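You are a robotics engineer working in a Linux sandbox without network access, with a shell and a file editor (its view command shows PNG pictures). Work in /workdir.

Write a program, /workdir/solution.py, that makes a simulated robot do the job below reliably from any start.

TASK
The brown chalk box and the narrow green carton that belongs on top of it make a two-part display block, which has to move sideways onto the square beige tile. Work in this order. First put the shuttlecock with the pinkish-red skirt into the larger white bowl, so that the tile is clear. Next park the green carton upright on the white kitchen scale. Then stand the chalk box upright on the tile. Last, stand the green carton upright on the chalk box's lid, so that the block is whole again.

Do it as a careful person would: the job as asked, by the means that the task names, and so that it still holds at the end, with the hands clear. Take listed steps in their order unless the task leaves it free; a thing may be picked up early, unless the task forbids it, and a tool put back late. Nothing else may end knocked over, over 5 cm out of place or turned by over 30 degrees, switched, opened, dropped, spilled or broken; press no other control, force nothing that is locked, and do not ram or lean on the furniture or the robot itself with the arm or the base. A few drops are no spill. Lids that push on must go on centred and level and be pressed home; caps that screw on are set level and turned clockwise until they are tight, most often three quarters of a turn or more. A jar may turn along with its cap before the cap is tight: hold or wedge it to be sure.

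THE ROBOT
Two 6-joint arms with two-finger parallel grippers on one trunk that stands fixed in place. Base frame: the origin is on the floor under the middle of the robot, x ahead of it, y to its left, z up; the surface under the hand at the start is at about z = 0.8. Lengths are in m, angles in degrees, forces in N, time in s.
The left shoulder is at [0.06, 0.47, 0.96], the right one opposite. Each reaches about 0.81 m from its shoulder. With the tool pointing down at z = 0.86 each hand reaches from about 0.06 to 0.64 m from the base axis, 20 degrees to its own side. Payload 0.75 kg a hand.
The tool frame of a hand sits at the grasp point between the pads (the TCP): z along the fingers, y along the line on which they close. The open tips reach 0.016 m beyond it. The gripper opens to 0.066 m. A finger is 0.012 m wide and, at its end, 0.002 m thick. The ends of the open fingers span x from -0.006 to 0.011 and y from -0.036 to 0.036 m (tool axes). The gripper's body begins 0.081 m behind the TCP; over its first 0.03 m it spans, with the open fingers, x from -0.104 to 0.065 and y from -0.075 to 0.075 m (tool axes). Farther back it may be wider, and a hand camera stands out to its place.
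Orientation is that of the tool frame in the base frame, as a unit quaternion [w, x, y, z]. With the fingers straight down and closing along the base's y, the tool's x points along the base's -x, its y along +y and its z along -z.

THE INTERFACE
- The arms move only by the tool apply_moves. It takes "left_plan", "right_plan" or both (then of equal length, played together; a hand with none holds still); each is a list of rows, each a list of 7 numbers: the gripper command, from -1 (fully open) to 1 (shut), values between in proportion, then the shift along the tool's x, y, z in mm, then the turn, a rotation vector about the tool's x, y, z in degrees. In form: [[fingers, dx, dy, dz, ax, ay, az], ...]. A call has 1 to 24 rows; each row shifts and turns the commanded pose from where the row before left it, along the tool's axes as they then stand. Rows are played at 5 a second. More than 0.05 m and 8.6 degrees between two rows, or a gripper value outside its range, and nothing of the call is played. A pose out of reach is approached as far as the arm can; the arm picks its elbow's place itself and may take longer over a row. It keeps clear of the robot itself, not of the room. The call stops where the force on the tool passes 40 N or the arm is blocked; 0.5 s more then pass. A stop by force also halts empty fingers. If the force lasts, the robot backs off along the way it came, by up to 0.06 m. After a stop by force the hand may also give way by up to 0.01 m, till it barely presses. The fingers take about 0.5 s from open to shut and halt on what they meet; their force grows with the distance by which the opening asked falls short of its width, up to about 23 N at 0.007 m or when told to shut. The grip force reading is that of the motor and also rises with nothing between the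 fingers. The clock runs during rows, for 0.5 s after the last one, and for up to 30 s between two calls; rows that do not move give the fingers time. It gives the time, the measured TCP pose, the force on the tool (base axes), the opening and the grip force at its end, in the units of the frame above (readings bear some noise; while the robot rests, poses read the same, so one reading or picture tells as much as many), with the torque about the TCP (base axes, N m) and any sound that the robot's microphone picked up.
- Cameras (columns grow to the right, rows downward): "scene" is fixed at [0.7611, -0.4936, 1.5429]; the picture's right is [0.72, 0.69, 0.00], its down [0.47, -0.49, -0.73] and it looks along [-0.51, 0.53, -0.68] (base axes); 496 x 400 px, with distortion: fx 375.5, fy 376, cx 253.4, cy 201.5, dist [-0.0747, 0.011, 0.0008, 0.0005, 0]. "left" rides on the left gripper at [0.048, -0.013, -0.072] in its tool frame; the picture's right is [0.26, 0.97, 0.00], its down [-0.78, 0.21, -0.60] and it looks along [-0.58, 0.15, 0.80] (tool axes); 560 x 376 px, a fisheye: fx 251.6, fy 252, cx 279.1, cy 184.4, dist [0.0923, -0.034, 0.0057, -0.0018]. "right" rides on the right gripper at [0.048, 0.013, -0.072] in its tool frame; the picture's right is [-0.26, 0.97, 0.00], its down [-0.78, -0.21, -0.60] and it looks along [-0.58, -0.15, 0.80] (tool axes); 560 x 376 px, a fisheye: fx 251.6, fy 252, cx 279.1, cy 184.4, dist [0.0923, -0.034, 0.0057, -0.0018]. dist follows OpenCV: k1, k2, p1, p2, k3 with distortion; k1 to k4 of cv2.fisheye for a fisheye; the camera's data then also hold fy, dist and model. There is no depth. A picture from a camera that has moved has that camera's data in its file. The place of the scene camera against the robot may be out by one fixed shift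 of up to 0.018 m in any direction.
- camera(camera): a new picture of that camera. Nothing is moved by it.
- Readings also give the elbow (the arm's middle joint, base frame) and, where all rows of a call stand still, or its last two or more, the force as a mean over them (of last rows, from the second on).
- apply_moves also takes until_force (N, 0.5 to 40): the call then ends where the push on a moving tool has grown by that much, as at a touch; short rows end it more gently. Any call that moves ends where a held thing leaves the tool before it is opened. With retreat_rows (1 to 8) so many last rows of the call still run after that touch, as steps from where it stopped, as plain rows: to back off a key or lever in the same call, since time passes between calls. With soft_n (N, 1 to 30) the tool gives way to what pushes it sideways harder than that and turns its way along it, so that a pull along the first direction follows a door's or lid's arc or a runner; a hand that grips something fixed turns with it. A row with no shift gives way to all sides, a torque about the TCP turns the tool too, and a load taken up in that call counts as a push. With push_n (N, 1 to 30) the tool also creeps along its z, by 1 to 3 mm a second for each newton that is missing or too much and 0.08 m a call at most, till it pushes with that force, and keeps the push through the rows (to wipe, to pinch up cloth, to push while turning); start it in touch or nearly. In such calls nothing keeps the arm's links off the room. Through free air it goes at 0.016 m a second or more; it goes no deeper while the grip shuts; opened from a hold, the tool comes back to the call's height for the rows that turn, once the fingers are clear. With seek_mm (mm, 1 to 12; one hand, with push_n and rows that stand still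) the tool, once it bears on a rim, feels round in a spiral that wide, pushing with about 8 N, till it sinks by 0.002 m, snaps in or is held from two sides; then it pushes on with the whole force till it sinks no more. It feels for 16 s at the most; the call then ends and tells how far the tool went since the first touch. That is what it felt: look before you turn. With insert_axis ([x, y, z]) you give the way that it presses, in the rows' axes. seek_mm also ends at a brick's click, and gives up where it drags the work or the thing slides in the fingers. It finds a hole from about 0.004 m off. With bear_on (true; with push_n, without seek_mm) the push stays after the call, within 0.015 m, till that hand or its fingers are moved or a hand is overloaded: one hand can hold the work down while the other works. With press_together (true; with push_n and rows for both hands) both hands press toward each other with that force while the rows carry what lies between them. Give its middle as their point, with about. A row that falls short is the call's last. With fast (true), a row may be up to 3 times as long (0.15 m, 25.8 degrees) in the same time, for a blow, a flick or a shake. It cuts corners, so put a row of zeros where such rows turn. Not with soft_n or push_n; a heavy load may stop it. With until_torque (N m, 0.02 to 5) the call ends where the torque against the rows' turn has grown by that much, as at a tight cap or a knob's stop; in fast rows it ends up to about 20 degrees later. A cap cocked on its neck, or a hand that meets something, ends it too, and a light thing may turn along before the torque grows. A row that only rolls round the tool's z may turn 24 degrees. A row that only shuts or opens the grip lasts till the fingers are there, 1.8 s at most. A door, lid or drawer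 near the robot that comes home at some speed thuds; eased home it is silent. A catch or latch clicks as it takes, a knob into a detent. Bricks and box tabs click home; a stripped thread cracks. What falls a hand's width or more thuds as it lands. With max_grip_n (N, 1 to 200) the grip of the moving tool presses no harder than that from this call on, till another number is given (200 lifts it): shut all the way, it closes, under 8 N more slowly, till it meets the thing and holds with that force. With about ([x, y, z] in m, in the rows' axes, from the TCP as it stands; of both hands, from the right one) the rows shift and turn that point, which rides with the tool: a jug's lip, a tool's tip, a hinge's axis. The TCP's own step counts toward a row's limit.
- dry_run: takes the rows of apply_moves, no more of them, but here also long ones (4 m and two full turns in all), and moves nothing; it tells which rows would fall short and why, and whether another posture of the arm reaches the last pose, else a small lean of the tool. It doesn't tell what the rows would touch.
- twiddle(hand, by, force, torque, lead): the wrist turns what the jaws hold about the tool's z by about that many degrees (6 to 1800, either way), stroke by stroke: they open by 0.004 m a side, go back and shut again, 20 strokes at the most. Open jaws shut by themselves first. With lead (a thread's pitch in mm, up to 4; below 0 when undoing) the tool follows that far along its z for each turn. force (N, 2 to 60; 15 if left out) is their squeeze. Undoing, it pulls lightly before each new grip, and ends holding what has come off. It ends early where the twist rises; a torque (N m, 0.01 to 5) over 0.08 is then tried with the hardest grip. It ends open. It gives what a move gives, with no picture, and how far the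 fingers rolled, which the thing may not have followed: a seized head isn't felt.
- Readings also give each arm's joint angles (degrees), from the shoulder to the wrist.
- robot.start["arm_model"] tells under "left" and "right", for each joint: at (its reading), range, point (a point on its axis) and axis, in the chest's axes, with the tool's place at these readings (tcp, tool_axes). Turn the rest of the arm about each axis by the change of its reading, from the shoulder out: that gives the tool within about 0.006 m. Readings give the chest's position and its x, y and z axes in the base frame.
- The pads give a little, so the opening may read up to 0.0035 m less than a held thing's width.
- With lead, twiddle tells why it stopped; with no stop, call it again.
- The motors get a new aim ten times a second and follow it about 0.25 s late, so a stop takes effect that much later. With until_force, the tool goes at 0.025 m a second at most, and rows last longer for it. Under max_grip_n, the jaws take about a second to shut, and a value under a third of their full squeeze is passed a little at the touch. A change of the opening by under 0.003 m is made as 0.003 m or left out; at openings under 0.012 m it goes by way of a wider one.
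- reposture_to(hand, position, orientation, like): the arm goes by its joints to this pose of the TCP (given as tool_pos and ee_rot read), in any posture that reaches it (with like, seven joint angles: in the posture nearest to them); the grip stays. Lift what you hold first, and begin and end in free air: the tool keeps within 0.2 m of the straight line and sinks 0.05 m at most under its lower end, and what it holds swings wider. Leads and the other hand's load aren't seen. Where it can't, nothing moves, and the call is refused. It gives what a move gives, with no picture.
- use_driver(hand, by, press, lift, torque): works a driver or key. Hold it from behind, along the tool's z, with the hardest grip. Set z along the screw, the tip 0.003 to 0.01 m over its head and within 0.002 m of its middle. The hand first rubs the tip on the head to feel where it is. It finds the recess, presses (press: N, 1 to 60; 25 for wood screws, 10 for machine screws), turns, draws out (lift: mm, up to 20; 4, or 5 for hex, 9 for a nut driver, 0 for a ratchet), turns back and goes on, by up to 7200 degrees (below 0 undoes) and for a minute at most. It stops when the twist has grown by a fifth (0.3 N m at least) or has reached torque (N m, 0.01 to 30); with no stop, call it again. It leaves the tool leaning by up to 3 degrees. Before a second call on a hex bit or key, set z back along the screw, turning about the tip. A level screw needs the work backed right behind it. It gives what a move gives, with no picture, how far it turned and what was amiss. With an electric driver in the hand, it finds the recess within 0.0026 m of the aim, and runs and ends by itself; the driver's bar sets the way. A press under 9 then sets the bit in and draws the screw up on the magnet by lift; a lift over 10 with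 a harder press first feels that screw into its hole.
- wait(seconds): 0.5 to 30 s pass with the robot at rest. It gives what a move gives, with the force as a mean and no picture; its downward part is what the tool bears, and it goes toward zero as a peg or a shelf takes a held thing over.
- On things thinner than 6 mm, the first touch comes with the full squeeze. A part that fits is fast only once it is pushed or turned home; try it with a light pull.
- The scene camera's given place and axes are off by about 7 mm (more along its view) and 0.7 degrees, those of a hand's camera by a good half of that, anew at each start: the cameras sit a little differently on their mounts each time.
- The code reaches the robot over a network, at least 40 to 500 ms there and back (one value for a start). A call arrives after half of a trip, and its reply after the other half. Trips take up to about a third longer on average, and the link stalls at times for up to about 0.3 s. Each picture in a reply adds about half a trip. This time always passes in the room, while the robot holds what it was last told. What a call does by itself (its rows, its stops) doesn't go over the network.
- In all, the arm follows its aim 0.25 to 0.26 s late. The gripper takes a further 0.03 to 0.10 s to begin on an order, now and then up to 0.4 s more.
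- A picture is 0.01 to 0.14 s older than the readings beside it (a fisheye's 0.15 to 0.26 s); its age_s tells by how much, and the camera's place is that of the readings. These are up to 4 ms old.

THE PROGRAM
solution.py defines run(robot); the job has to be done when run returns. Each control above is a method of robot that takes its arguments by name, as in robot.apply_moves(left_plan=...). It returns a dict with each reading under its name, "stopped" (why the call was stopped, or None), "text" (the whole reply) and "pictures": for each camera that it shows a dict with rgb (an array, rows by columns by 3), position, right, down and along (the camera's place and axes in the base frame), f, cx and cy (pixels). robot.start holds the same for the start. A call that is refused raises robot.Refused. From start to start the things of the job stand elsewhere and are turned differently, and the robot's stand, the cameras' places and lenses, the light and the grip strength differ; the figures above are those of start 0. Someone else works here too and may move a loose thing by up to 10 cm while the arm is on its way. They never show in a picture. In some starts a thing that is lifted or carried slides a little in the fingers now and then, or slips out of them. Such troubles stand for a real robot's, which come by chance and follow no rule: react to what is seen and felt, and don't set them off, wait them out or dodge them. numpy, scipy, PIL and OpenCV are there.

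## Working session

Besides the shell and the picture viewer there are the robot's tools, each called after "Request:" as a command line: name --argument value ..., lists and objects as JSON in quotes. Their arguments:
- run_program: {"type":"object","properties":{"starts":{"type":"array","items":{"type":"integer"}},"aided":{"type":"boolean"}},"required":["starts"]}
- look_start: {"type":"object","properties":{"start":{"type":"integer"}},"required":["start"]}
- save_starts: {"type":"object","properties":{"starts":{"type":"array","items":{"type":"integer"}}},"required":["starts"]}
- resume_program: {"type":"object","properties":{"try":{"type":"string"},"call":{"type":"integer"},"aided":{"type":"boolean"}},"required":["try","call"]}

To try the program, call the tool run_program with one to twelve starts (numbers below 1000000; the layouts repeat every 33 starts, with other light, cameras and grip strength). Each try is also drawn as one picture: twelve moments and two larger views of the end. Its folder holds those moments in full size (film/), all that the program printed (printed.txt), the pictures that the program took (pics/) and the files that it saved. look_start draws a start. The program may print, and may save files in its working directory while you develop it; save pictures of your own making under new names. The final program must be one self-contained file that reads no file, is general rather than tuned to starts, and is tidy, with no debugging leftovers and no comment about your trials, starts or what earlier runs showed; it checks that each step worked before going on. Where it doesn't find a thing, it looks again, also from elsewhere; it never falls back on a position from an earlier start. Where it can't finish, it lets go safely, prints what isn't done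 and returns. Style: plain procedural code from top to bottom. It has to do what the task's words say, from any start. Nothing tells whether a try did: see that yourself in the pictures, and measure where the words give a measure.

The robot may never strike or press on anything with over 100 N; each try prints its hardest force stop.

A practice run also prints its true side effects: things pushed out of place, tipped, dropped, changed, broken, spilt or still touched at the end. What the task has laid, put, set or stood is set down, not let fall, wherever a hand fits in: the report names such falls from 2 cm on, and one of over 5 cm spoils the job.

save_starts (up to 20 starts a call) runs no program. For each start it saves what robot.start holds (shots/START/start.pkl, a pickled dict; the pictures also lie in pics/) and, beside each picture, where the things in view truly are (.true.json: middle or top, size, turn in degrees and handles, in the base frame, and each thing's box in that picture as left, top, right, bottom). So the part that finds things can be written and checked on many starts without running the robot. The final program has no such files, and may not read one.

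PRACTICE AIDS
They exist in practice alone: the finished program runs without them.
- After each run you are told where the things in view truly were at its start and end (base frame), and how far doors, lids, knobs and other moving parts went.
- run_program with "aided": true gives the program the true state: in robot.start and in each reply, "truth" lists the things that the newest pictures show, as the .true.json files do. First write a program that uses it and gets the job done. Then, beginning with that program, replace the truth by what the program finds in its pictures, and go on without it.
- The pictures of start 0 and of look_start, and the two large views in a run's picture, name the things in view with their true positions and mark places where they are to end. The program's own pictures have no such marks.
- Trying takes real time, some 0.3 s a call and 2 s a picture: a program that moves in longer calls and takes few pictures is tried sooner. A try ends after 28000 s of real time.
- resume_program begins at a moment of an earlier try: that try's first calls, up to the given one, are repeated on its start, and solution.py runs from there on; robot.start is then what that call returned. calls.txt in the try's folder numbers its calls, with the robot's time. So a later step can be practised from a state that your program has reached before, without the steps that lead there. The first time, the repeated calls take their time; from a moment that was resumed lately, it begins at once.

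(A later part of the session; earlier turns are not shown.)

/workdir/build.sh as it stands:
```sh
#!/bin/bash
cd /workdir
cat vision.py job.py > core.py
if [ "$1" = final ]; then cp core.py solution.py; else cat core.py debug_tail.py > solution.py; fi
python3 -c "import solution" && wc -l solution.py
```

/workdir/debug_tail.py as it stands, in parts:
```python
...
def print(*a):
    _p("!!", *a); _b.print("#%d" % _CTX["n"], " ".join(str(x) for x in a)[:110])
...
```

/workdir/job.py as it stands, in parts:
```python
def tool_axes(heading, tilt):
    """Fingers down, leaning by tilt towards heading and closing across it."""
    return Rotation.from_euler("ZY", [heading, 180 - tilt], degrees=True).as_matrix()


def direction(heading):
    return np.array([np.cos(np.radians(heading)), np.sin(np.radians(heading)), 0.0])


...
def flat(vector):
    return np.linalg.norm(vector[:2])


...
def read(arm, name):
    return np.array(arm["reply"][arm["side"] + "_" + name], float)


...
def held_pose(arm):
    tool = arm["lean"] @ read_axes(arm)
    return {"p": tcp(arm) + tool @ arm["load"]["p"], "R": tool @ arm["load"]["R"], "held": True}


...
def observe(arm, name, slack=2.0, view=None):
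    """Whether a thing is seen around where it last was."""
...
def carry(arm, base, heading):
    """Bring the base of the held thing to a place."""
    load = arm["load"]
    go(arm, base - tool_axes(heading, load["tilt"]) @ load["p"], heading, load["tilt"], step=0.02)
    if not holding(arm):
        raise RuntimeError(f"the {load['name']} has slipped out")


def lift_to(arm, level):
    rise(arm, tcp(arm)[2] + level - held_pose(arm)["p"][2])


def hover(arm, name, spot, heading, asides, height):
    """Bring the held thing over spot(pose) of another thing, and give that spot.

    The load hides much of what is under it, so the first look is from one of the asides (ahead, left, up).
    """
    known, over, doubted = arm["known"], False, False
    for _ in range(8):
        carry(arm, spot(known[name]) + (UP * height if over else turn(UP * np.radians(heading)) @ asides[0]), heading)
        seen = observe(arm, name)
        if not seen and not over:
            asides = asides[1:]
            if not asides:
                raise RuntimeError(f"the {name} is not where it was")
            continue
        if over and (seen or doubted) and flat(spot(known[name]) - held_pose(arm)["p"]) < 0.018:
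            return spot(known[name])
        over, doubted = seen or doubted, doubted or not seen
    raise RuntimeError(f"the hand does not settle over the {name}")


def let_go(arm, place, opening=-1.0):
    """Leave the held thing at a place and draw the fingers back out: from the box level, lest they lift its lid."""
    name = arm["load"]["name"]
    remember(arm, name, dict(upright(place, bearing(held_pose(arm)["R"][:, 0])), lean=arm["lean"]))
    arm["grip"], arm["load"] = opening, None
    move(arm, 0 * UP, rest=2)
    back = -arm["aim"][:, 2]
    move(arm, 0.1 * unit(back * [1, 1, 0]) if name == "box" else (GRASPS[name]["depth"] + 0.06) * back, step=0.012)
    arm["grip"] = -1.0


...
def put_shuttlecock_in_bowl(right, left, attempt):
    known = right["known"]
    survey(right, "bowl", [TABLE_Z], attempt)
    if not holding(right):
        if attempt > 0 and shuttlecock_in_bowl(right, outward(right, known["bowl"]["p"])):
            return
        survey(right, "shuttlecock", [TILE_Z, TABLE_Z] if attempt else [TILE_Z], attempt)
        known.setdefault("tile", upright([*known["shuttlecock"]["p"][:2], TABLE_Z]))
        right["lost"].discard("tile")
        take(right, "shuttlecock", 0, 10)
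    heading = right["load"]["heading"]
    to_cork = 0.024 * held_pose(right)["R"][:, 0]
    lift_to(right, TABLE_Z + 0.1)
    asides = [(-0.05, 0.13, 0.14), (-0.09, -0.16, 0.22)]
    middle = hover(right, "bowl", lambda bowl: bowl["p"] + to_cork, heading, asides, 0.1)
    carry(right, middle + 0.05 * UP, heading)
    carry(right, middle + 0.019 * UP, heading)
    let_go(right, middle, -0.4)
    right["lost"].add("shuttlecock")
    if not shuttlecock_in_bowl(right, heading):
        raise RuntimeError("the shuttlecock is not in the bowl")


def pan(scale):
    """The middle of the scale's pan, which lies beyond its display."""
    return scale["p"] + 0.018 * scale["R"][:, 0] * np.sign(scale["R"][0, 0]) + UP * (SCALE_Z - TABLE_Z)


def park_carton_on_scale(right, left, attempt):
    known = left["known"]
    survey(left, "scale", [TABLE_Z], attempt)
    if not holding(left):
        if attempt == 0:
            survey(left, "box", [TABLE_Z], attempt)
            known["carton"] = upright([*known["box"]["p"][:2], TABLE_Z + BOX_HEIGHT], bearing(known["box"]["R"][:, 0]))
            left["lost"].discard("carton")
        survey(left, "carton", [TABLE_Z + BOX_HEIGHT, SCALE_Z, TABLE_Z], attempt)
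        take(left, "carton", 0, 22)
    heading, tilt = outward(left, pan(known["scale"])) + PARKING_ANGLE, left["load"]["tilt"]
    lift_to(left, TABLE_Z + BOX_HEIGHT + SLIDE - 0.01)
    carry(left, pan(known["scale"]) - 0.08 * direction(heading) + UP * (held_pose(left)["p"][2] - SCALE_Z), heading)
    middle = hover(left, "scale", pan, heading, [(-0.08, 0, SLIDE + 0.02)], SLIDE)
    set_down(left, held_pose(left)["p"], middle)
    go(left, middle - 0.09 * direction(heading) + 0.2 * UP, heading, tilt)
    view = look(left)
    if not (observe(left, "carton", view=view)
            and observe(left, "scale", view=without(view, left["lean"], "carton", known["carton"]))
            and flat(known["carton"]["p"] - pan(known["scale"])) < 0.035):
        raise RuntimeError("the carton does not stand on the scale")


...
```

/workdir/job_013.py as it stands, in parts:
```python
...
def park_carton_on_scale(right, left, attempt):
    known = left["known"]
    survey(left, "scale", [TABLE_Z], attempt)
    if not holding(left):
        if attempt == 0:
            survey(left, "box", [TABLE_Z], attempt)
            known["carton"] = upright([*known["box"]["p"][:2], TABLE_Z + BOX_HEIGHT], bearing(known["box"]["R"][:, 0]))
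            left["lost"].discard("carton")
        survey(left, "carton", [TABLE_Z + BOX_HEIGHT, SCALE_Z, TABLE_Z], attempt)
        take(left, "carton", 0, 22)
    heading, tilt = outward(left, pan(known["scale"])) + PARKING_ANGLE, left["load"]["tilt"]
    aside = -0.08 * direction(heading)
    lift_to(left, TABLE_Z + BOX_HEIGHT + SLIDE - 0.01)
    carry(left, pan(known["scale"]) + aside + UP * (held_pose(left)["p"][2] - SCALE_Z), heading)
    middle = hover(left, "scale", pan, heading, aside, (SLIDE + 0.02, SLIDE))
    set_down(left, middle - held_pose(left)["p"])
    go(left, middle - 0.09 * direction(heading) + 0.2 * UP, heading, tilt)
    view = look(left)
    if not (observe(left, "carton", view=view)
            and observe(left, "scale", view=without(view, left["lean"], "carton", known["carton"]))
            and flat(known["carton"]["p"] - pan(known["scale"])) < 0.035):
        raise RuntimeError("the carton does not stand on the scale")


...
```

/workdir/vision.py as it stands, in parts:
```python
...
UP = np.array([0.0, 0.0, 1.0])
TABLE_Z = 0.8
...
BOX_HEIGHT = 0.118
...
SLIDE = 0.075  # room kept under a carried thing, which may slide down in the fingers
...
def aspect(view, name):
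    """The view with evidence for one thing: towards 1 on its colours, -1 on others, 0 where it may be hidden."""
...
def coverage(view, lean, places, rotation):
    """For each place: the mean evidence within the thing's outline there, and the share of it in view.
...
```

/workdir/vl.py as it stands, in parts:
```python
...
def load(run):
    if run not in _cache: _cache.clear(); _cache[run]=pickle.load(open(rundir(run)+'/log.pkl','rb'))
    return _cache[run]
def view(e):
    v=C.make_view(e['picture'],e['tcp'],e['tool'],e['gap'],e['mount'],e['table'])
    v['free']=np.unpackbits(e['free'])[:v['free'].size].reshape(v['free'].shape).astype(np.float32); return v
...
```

Request:
run_program --starts '[99,100,104,111,116]' --aided true

```text
start 99: the program ran to its end; ended at 107 s after 79 calls; force stops 0; side effects: none; picture: runs/018_start99/film.png
truly, at the start (base frame, m): pink shuttlecock middle [0.311, -0.112, 0.831], turned -84.0 degrees; mixing bowl middle [0.335, -0.283, 0.834], turned 71.0 degrees; gel carton middle [0.33, 0.121, 0.986], turned -145.0 degrees; kitchen scale pan top [0.368, 0.3, 0.818], turned -90.0 degrees; chalk box middle [0.33, 0.121, 0.858], turned -145.0 degrees; swatch tile middle [0.35, -0.08, 0.806], turned -90.0 degrees; chalk box lid middle [0.33, 0.121, 0.918], turned to -0.0 degrees (shut 0.0, open 170.0); gel carton lid middle [0.33, 0.121, 1.055], turned to -0.0 degrees (shut 0.0, open 170.0); kitchen scale tare button middle [0.264, 0.245, 0.819], slid to -0.0 (shut 0.0, open 0.002); kitchen scale middle [0.35, 0.3, 0.809], turned -90.0 degrees
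truly, at the end (base frame, m): pink shuttlecock middle [0.336, -0.284, 0.838], turned -120.0 degrees; mixing bowl middle [0.335, -0.283, 0.834], turned 71.0 degrees; gel carton middle [0.365, 0.298, 0.886], turned -164.0 degrees; kitchen scale pan top [0.368, 0.3, 0.818], turned -90.0 degrees; chalk box middle [0.33, 0.121, 0.858], turned -145.0 degrees; swatch tile middle [0.35, -0.08, 0.806], turned -90.0 degrees; chalk box lid middle [0.33, 0.121, 0.918], turned to -0.0 degrees (shut 0.0, open 170.0); gel carton lid middle [0.365, 0.299, 0.955], turned to -0.0 degrees (shut 0.0, open 170.0); kitchen scale middle [0.35, 0.3, 0.809], turned -90.0 degrees; kitchen scale tare button middle [0.264, 0.245, 0.819], slid to -0.0 (shut 0.0, open 0.002); lid middle [0.305, -0.62, 0.848], turned -90.0 degrees; aloe gel jar middle [0.305, -0.62, 0.825], turned -90.0 degrees; blue shuttlecock middle [0.654, -0.418, 0.821], turned 25.0 degrees
truly, parts that move: chalk box lid turns from 0 (shut) to 170 (open) degrees: -0 at the start, -0 to -0 on the way, -0 at the end; gel carton lid turns from 0 (shut) to 170 (open) degrees: -0 at the start, -0 to -0 on the way, -0 at the end; kitchen scale tare button slides from 0 (shut) to 2 (open) mm: -0 at the start, -0 to -0 on the way, -0 at the end; water mist bottle trigger turns from 0 (shut) to 20 (open) degrees: -0 at the start, -0 to -0 on the way, -0 at the end; after sun lotion pump bottle pump slides from 0 (shut) to 13 (open) mm: -0 at the start, -0 to -0 on the way, -0 at the end
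#16 INJECT bowl [89 -45 0] 
#49 INJECT scale [89 -46 0] 
#79 Done.

start 100: the program ran to its end; ended at 109 s after 82 calls; force stops 0; side effects: none; picture: runs/018_start100/film.png
truly, at the start (base frame, m): pink shuttlecock middle [0.311, -0.112, 0.831], turned -84.0 degrees; mixing bowl middle [0.326, -0.369, 0.834], turned -43.0 degrees; gel carton middle [0.424, 0.099, 0.986], turned -10.0 degrees; kitchen scale pan top [0.368, 0.3, 0.818], turned -90.0 degrees; chalk box middle [0.424, 0.099, 0.858], turned -10.0 degrees; swatch tile middle [0.35, -0.08, 0.806], turned -90.0 degrees; chalk box lid middle [0.424, 0.098, 0.918], turned to -0.0 degrees (shut 0.0, open 170.0); gel carton lid middle [0.424, 0.098, 1.055], turned to -0.0 degrees (shut 0.0, open 170.0); kitchen scale tare button middle [0.264, 0.245, 0.819], slid to -0.0 (shut 0.0, open 0.002); kitchen scale middle [0.35, 0.3, 0.809], turned -90.0 degrees
truly, at the end (base frame, m): pink shuttlecock middle [0.341, -0.365, 0.838], turned -75.0 degrees; mixing bowl middle [0.329, -0.367, 0.834], turned -51.0 degrees; gel carton middle [0.366, 0.297, 0.886], turned -71.0 degrees; kitchen scale pan top [0.368, 0.3, 0.818], turned -90.0 degrees; chalk box middle [0.424, 0.099, 0.858], turned -10.0 degrees; swatch tile middle [0.35, -0.081, 0.806], turned -90.0 degrees; chalk box lid middle [0.424, 0.098, 0.918], turned to -0.0 degrees (shut 0.0, open 170.0); gel carton lid middle [0.365, 0.297, 0.955], turned to -0.0 degrees (shut 0.0, open 170.0); kitchen scale middle [0.35, 0.3, 0.809], turned -90.0 degrees; kitchen scale tare button middle [0.264, 0.245, 0.819], slid to -0.0 (shut 0.0, open 0.002); lid middle [0.305, -0.62, 0.848], turned -90.0 degrees; aloe gel jar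 middle [0.305, -0.62, 0.825], turned -90.0 degrees; blue shuttlecock middle [0.654, -0.418, 0.821], turned 25.0 degrees
truly, parts that move: chalk box lid turns from 0 (shut) to 170 (open) degrees: -0 at the start, -0 to -0 on the way, -0 at the end; gel carton lid turns from 0 (shut) to 170 (open) degrees: -0 at the start, -0 to -0 on the way, -0 at the end; kitchen scale tare button slides from 0 (shut) to 2 (open) mm: -0 at the start, -0 to -0 on the way, -0 at the end; water mist bottle trigger turns from 0 (shut) to 20 (open) degrees: -0 at the start, -0 to -0 on the way, -0 at the end; after sun lotion pump bottle pump slides from 0 (shut) to 13 (open) mm: -0 at the start, -0 to -0 on the way, -0 at the end
#16 INJECT bowl [42 -91 0] 
#50 INJECT scale [2 100 0] 
#82 Done.

start 104: the program ran to its end; ended at 207 s after 126 calls; force stops 0; side effects: none; picture: runs/018_start104/film.png
truly, at the start (base frame, m): pink shuttlecock middle [0.361, -0.012, 0.831], turned -84.0 degrees; mixing bowl middle [0.464, -0.2, 0.834], turned -87.0 degrees; gel carton middle [0.381, 0.195, 0.986], turned 42.0 degrees; kitchen scale pan top [0.418, 0.4, 0.818], turned -90.0 degrees; chalk box middle [0.381, 0.195, 0.858], turned 42.0 degrees; swatch tile middle [0.4, 0.02, 0.806], turned -90.0 degrees; chalk box lid middle [0.381, 0.195, 0.918], turned to -0.0 degrees (shut 0.0, open 170.0); gel carton lid middle [0.381, 0.195, 1.055], turned to -0.0 degrees (shut 0.0, open 170.0); kitchen scale tare button middle [0.314, 0.345, 0.819], slid to -0.0 (shut 0.0, open 0.002); kitchen scale middle [0.4, 0.4, 0.809], turned -90.0 degrees
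truly, at the end (base frame, m): pink shuttlecock middle [0.472, -0.197, 0.838], turned -82.0 degrees; mixing bowl middle [0.464, -0.2, 0.834], turned -87.0 degrees; gel carton middle [0.427, 0.396, 0.886], turned 30.0 degrees; kitchen scale pan top [0.418, 0.4, 0.818], turned -90.0 degrees; chalk box middle [0.381, 0.195, 0.858], turned 42.0 degrees; swatch tile middle [0.395, 0.028, 0.806], turned -90.0 degrees; chalk box lid middle [0.381, 0.195, 0.918], turned to -0.0 degrees (shut 0.0, open 170.0); gel carton lid middle [0.427, 0.396, 0.955], turned to -0.0 degrees (shut 0.0, open 170.0); kitchen scale middle [0.4, 0.4, 0.809], turned -90.0 degrees; kitchen scale tare button middle [0.314, 0.345, 0.819], slid to -0.0 (shut 0.0, open 0.002); blue shuttlecock middle [0.705, -0.318, 0.821], turned 25.0 degrees; lid middle [0.355, -0.52, 0.848], turned -90.0 degrees; aloe gel jar middle [0.355, -0.52, 0.825], turned -90.0 degrees; face mask sachet middle [0.762, -0.015, 0.804]; face mask sachet middle [0.798, -0.09, 0.807]; face mask sachet middle [0.8, -0.09, 0.802]
truly, parts that move: chalk box lid turns from 0 (shut) to 170 (open) degrees: -0 at the start, -0 to -0 on the way, -0 at the end; gel carton lid turns from 0 (shut) to 170 (open) degrees: -0 at the start, -0 to -0 on the way, -0 at the end; kitchen scale tare button slides from 0 (shut) to 2 (open) mm: -0 at the start, -0 to -0 on the way, -0 at the end
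#16 INJECT bowl [82 -57 0] 
#20 put shuttlecock in bowl: the bowl is not where it was
#99 INJECT scale [7 -100 0] 
#126 Done.

start 111: the program ran to its end; ended at 203 s after 122 calls; force stops 0; side effects: none; picture: runs/018_start111/film.png
truly, at the start (base frame, m): pink shuttlecock middle [0.361, -0.062, 0.831], turned -84.0 degrees; mixing bowl middle [0.446, -0.275, 0.834], turned 19.0 degrees; gel carton middle [0.497, 0.162, 0.986], turned -120.0 degrees; kitchen scale pan top [0.418, 0.35, 0.818], turned -90.0 degrees; chalk box middle [0.497, 0.162, 0.858], turned -120.0 degrees; swatch tile middle [0.4, -0.03, 0.806], turned -90.0 degrees; chalk box lid middle [0.497, 0.162, 0.918], turned to -0.0 degrees (shut 0.0, open 170.0); gel carton lid middle [0.497, 0.162, 1.055], turned to -0.0 degrees (shut 0.0, open 170.0); kitchen scale tare button middle [0.314, 0.295, 0.819], slid to -0.0 (shut 0.0, open 0.002); kitchen scale middle [0.4, 0.35, 0.809], turned -90.0 degrees
truly, at the end (base frame, m): pink shuttlecock middle [0.45, -0.273, 0.838], turned -155.0 degrees; mixing bowl middle [0.446, -0.275, 0.834], turned 19.0 degrees; gel carton middle [0.422, 0.344, 0.886], turned -157.0 degrees; kitchen scale pan top [0.418, 0.35, 0.818], turned -90.0 degrees; chalk box middle [0.498, 0.161, 0.858], turned -120.0 degrees; swatch tile middle [0.4, -0.03, 0.806], turned -90.0 degrees; chalk box lid middle [0.497, 0.161, 0.918], turned to -0.0 degrees (shut 0.0, open 170.0); gel carton lid middle [0.422, 0.344, 0.955], turned to -0.0 degrees (shut 0.0, open 170.0); kitchen scale middle [0.4, 0.35, 0.809], turned -90.0 degrees; kitchen scale tare button middle [0.314, 0.295, 0.819], slid to -0.0 (shut 0.0, open 0.002); blue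 shuttlecock middle [0.705, -0.368, 0.821], turned 25.0 degrees; lid middle [0.355, -0.57, 0.848], turned -90.0 degrees; aloe gel jar middle [0.355, -0.57, 0.825], turned -90.0 degrees; face mask sachet middle [0.798, -0.14, 0.807]; face mask sachet middle [0.762, -0.065, 0.804]; face mask sachet middle [0.8, -0.14, 0.802]
truly, parts that move: chalk box lid turns from 0 (shut) to 170 (open) degrees: -0 at the start, -0 to -0 on the way, -0 at the end; gel carton lid turns from 0 (shut) to 170 (open) degrees: -0 at the start, -0 to -0 on the way, -0 at the end; kitchen scale tare button slides from 0 (shut) to 2 (open) mm: -0 at the start, -0 to -0 on the way, -0 at the end; water mist bottle trigger turns from 0 (shut) to 20 (open) degrees: -0 at the start, -0 to -0 on the way, -0 at the end
#18 INJECT bowl [40 -92 0] 
#46 INJECT scale [22 98 0] 
#48 park carton on scale: the scale is not where it was
#122 Done.

start 116: the program ran to its end; ended at 105 s after 73 calls; force stops 0; side effects: none; picture: runs/018_start116/film.png
truly, at the start (base frame, m): pink shuttlecock middle [0.261, -0.062, 0.831], turned -84.0 degrees; mixing bowl middle [0.29, -0.239, 0.834], turned 20.0 degrees; gel carton middle [0.323, 0.094, 0.986], turned -180.0 degrees; kitchen scale pan top [0.318, 0.35, 0.818], turned -90.0 degrees; chalk box middle [0.323, 0.094, 0.858], turned -180.0 degrees; swatch tile middle [0.3, -0.03, 0.806], turned -90.0 degrees; chalk box lid middle [0.323, 0.095, 0.918], turned to -0.0 degrees (shut 0.0, open 170.0); gel carton lid middle [0.323, 0.095, 1.055], turned to -0.0 degrees (shut 0.0, open 170.0); kitchen scale tare button middle [0.214, 0.295, 0.819], slid to -0.0 (shut 0.0, open 0.002); kitchen scale middle [0.3, 0.35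, 0.809], turned -90.0 degrees
truly, at the end (base frame, m): pink shuttlecock middle [0.292, -0.238, 0.838], turned -115.0 degrees; mixing bowl middle [0.29, -0.239, 0.834], turned 20.0 degrees; gel carton middle [0.325, 0.345, 0.886], turned -158.0 degrees; kitchen scale pan top [0.318, 0.35, 0.818], turned -90.0 degrees; chalk box middle [0.323, 0.094, 0.858], turned -180.0 degrees; swatch tile middle [0.3, -0.03, 0.806], turned -90.0 degrees; chalk box lid middle [0.323, 0.095, 0.918], turned to -0.0 degrees (shut 0.0, open 170.0); gel carton lid middle [0.325, 0.346, 0.955], turned to -0.0 degrees (shut 0.0, open 170.0); kitchen scale middle [0.3, 0.35, 0.809], turned -90.0 degrees; kitchen scale tare button middle [0.214, 0.295, 0.819], slid to -0.0 (shut 0.0, open 0.002); lid middle [0.255, -0.57, 0.848], turned -90.0 degrees; aloe gel jar middle [0.255, -0.57, 0.825], turned -90.0 degrees; blue shuttlecock middle [0.605, -0.368, 0.821], turned 25.0 degrees
truly, parts that move: chalk box lid turns from 0 (shut) to 170 (open) degrees: -0 at the start, -0 to -0 on the way, -0 at the end; gel carton lid turns from 0 (shut) to 170 (open) degrees: -0 at the start, -0 to -0 on the way, -0 at the end; kitchen scale tare button slides from 0 (shut) to 2 (open) mm: -0 at the start, -0 to -0 on the way, -0 at the end; water mist bottle trigger turns from 0 (shut) to 20 (open) degrees: -0 at the start, -0 to -0 on the way, -0 at the end; after sun lotion pump bottle pump slides from 0 (shut) to 13 (open) mm: -0 at the start, -0 to -0 on the way, -0 at the end
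#16 INJECT bowl [72 -69 0] 
#45 INJECT scale [-41 91 0] 
#73 Done.
```

```bash
cd /workdir && sed -n '18,27p' runs/018_start104/log.txt | cut -c1-170; echo; sed -n '18,36p' runs/018_start100/log.txt | cut -c1-170; python3 vl.py 3 0.75 018_start104:4,5 018_start100:4,5,6,7
```

```text
 mv r #17 [93 -151 25] -> [475 -146 968] F [14 15 1] g32.6 J [84 -19 56 30] N13  {shuttl [452 -161 966] -76/88}
FIND 4 r r0.12 lean [3.  6.6] bowl [577 -310 796] -1/0 e0.63 f-0.07 sh0.70 m0.58 err [113 -110 -4] 0 REJECTED
 mv r #19 [62 -288 70] -> [535 -436 1040] F [-7 1 -8] g32.6 J [91 4 57 -20] N13  {shuttl [514 -449 1040] -60/92}
FIND 5 r r0.12 lean [3.3 7.3] bowl [561 -259 799] 83/0 e0.32 f-0.86 sh0.99 m0.05 err [97 -59 -1] -0 REJECTED
!! put shuttlecock in bowl: the bowl is not where it was
 mv r #21 [0 0 0] -> [535 -436 1041] F [-5 1 -6] g32.6 J [91 4 57 -20] N13 
 mv r #22 [0 0 71] -> [535 -437 1113] F [-10 1 -9] g32.6 J [77 4 70 -20] N13  {shuttl [515 -449 1113] -57/92}
 mv r #23 [-116 -8 0] -> [422 -446 1114] F [12 2 5] g32.6 J [101 4 68 -20] N13  {shuttl [401 -455 1114] -57/92}
 mv r #24 [-64 414 0] -> [355 -33 1122] F [-11 -23 -14] g32.6 J [46 -23 92 39] N12  {shuttl [331 -46 1119] -73/88}
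 mv r #25 [28 38 -214] -> [380 10 912] F [1 4 5] g32.6 J [68 -26 61 52] N12  {shuttl [358 -6 908] -75/88}

 mv r #17 [-36 -229 25] -> [293 -332 970] F [11 8 0] g31.3 J [130 0 60 17] N15  {shuttl [276 -344 970] -86/86}
FIND 4 r r0.12 lean [-3.4 -0.4] bowl [319 -367 801] 3/0 e1.00 f0.71 sh0.06 m0.25 err [-7 2 1] 0 REJECTED
 mv r #19 [27 -295 68] -> [316 -628 1036] F [-8 8 -8] g31.3 J [110 12 80 -54] N15  {shuttl [293 -631 1037] -99/84}
FIND 5 r r0.12 lean [-2.3  3.7] bowl [349 -381 797] 2/0 e0.83 f0.43 sh1.00 m1.01 err [23 -12 -3] -0 
 mv r #21 [57 253 -118] -> [372 -375 925] F [-7 -3 1] g31.3 J [128 3 46 0] N15  {shuttl [353 -384 923] -77/88}
FIND 6 r r0.12 lean [-2.2  3.4] bowl [323 -356 799] -1/0 e1.00 f0.52 sh0.21 m0.84 err [-3 13 -1] -0 REJECTED
 mv r #23 [-49 -177 113] -> [324 -551 1026] F [0 1 -10] g31.3 J [119 11 74 -41] N15  {shuttl [302 -557 1026] -87/86}
FIND 7 r r0.12 lean [-3.5  3.6] bowl [342 -377 798] 15/0 e0.93 f0.52 sh1.00 m1.24 err [16 -8 -2] 0 
 mv r #25 [41 180 -107] -> [366 -372 933] F [-2 -2 5] g31.3 J [128 4 47 1] N15  {shuttl [346 -381 932] -75/89}
FIND 8 r r0.12 lean [-3.5  3.6] bowl [322 -360 798] 4/0 e1.00 f0.73 sh0.18 m0.74 err [-4 9 -2] -0 REJECTED
 mv r #27 [-1 0 -64] -> [368 -370 870] F [3 0 8] g31.3 J [134 4 33 0] N15  {shuttl [347 -378 868] -73/89}
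 mv r #28 [-2 -1 -32] -> [371 -369 844] F [5 0 16] g30.1 J [136 6 26 -2] N14  {shuttl [350 -375 844] -69/90} {bowl [332 -370 839] -43/10}
 mv r #29 [0 0 0] -> [367 -369 839] F [1 2 7] g46.2 J [137 6 26 -2] N0  {shuttl [350 -370 842] -82/84} {bowl [336 -370 841] -48/13}
 mv r #30 [-17 -7 70] -> [342 -379 895] F [-2 1 -12] g46.2 J [136 4 41 -1] N0  {shuttl [341 -365 838] -75/94} {bowl [329 -367 834] -51/0}
 mv r #31 [-19 -2 73] -> [325 -384 968] F [0 -1 -11] g66.0 J [130 3 57 1] N0 
FIND 9 r r0.12 lean [-4.6  0.3] bowl [331 -366 802] 29/0 e1.00 f0.49 sh0.83 m1.30 err [2 1 2] -0 
FIND 10 l r0.24 lean [-1.2 -5.6] scale [369 304 803] -1/0 e1.00 f0.30 sh1.00 m1.12 err [19 4 3] -1 
FIND 11 l r0.24 lean [-3.2 -6.8] box [448 73 798] -23/0 e0.66 f0.63 sh1.00 m0.88 err [24 -26 -2] -13 
 mv l #35 [175 -125 -74] -> [353 118 1128] F [-10 13 -10] g66.0 J [70 -12 83 32] N0 
018_start104 4 r   bowl err [ 113 -110   -4] 0 lean [3.  6.6] e0.63 f-0.07 sh0.70 m0.58
018_start104 5 r   bowl err [ 97 -59  -1] -0 lean [3.3 7.3] e0.32 f-0.86 sh0.99 m0.05
018_start100 4 r   bowl err [-7  2  1] 0 lean [-3.4 -0.4] e1.00 f0.71 sh0.06 m0.25
018_start100 5 r   bowl err [ 23 -12  -3] -0 lean [-2.3  3.7] e0.83 f0.43 sh1.00 m1.01
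018_start100 6 r   bowl err [-3 13 -1] -0 lean [-2.2  3.4] e1.00 f0.52 sh0.21 m0.84
018_start100 7 r   bowl err [16 -8 -2] 0 lean [-3.5  3.6] e0.93 f0.52 sh1.00 m1.24
```

View /workdir/v/a.png

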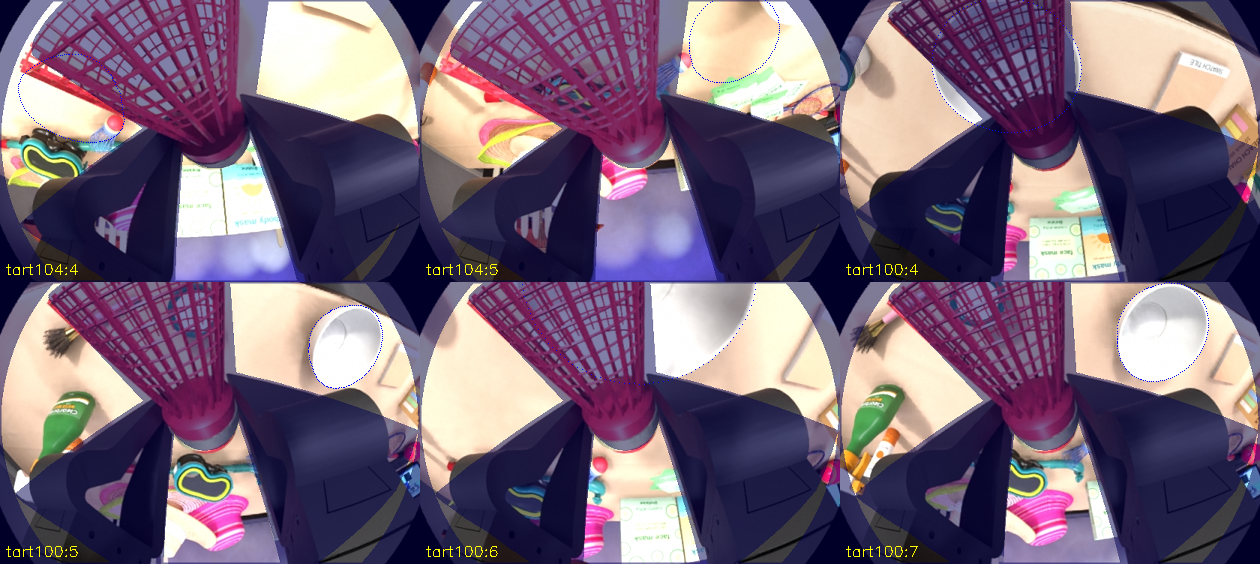

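```bash
cd /workdir && python3 - <<'EOF'
j = open('job.py').read()
def sub(s, old, new):
    assert s.count(old) == 1, (s.count(old), old)
    return s.replace(old, new)
a = j.index('def hover('); b = j.index('def let_go(')
j = j[:a] + '''def hover(arm, name, spot, heading, asides, height):
    """Bring the held thing over spot(pose) of another thing, and give that spot.

    The load hides much of what is under it, so the first look is from aside, and so is a second one in case of doubt.
    """
    known, over, doubted, misses = arm["known"], False, False, 0
    for _ in range(9):
        carry(arm, spot(known[name]) + (UP * height if over else asides[misses]), heading)
        seen = observe(arm, name)
        if over and (seen or doubted) and flat(spot(known[name]) - held_pose(arm)["p"]) < 0.018:
            return spot(known[name])
        if seen or over:
            over, doubted, misses = seen or doubted, doubted or not seen, 0
        elif misses + 1 < len(asides):
            misses += 1
        else:
            raise RuntimeError(f"the {name} is not where it was")
    raise RuntimeError(f"the hand does not settle over the {name}")


''' + j[b:]
j = sub(j, '''    asides = [(-0.05, 0.13, 0.14), (-0.09, -0.16, 0.22)]
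''', '''    asides = [(0.025, 0.13, -0.16), (0.05, -0.16, -0.24)] @ tool_axes(heading, right["load"]["tilt"]).T
''')
j = sub(j, '''    lift_to(left, TABLE_Z + BOX_HEIGHT + SLIDE - 0.01)
    carry(left, pan(known["scale"]) - 0.08 * direction(heading) + UP''', '''    aside = -0.08 * direction(heading)
    lift_to(left, TABLE_Z + BOX_HEIGHT + SLIDE - 0.01)
    carry(left, pan(known["scale"]) + aside + UP''')
j = sub(j, '[(-0.08, 0, SLIDE + 0.02)]', '[aside + UP * (SLIDE + 0.02)]')
open('job.py','w').write(j)
EOF
./build.sh; python3 - <<'EOF'
import numpy as np, core as C
from vl import load, view
disc=np.array([[x,y,0] for x in np.arange(-.1,.101,.02) for y in np.arange(-.1,.101,.02) if np.hypot(x,y)<.105])
for run,idx in (('018_start104',4),('018_start100',4),('017_start84',5)):
  for tilt in (10,20,30,40):
    e=load(run)[idx]; v=C.aspect(view(e),'bowl'); tool=C.tool_axes(0,tilt)
    v['axes']=tool@e['mount'][0]; v['offset']=tool@e['mount'][1]; r=[]
    for a in [(0.025, 0.13, -0.16), (0.05, -0.16, -0.24)]@tool.T:
        v['tcp']=a+[0.024,0,0.023]; r.append(C.coverage(v,np.eye(3),disc,np.eye(3))[1])
    print(run,tilt,'mid %.2f'%r[0][len(disc)//2],'ok %.2f %.2f'%((r[0]>.3).mean(),(r[1]>.3).mean()),'min %.2f'%np.maximum(*r).min())
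EOF
```

```text
975 solution.py
018_start104 10 mid 0.35 ok 0.46 0.98 min 0.29
018_start104 20 mid 0.41 ok 0.48 1.00 min 0.35
018_start104 30 mid 0.43 ok 0.52 1.00 min 0.43
018_start104 40 mid 0.43 ok 0.56 1.00 min 0.53
018_start100 10 mid 0.55 ok 0.61 0.98 min 0.28
018_start100 20 mid 0.58 ok 0.64 1.00 min 0.34
018_start100 30 mid 0.58 ok 0.66 1.00 min 0.43
018_start100 40 mid 0.59 ok 0.69 1.00 min 0.51
017_start84 10 mid 0.68 ok 0.71 1.00 min 0.33
017_start84 20 mid 0.70 ok 0.71 1.00 min 0.38
017_start84 30 mid 0.70 ok 0.76 1.00 min 0.47
017_start84 40 mid 0.70 ok 0.76 1.00 min 0.59
```

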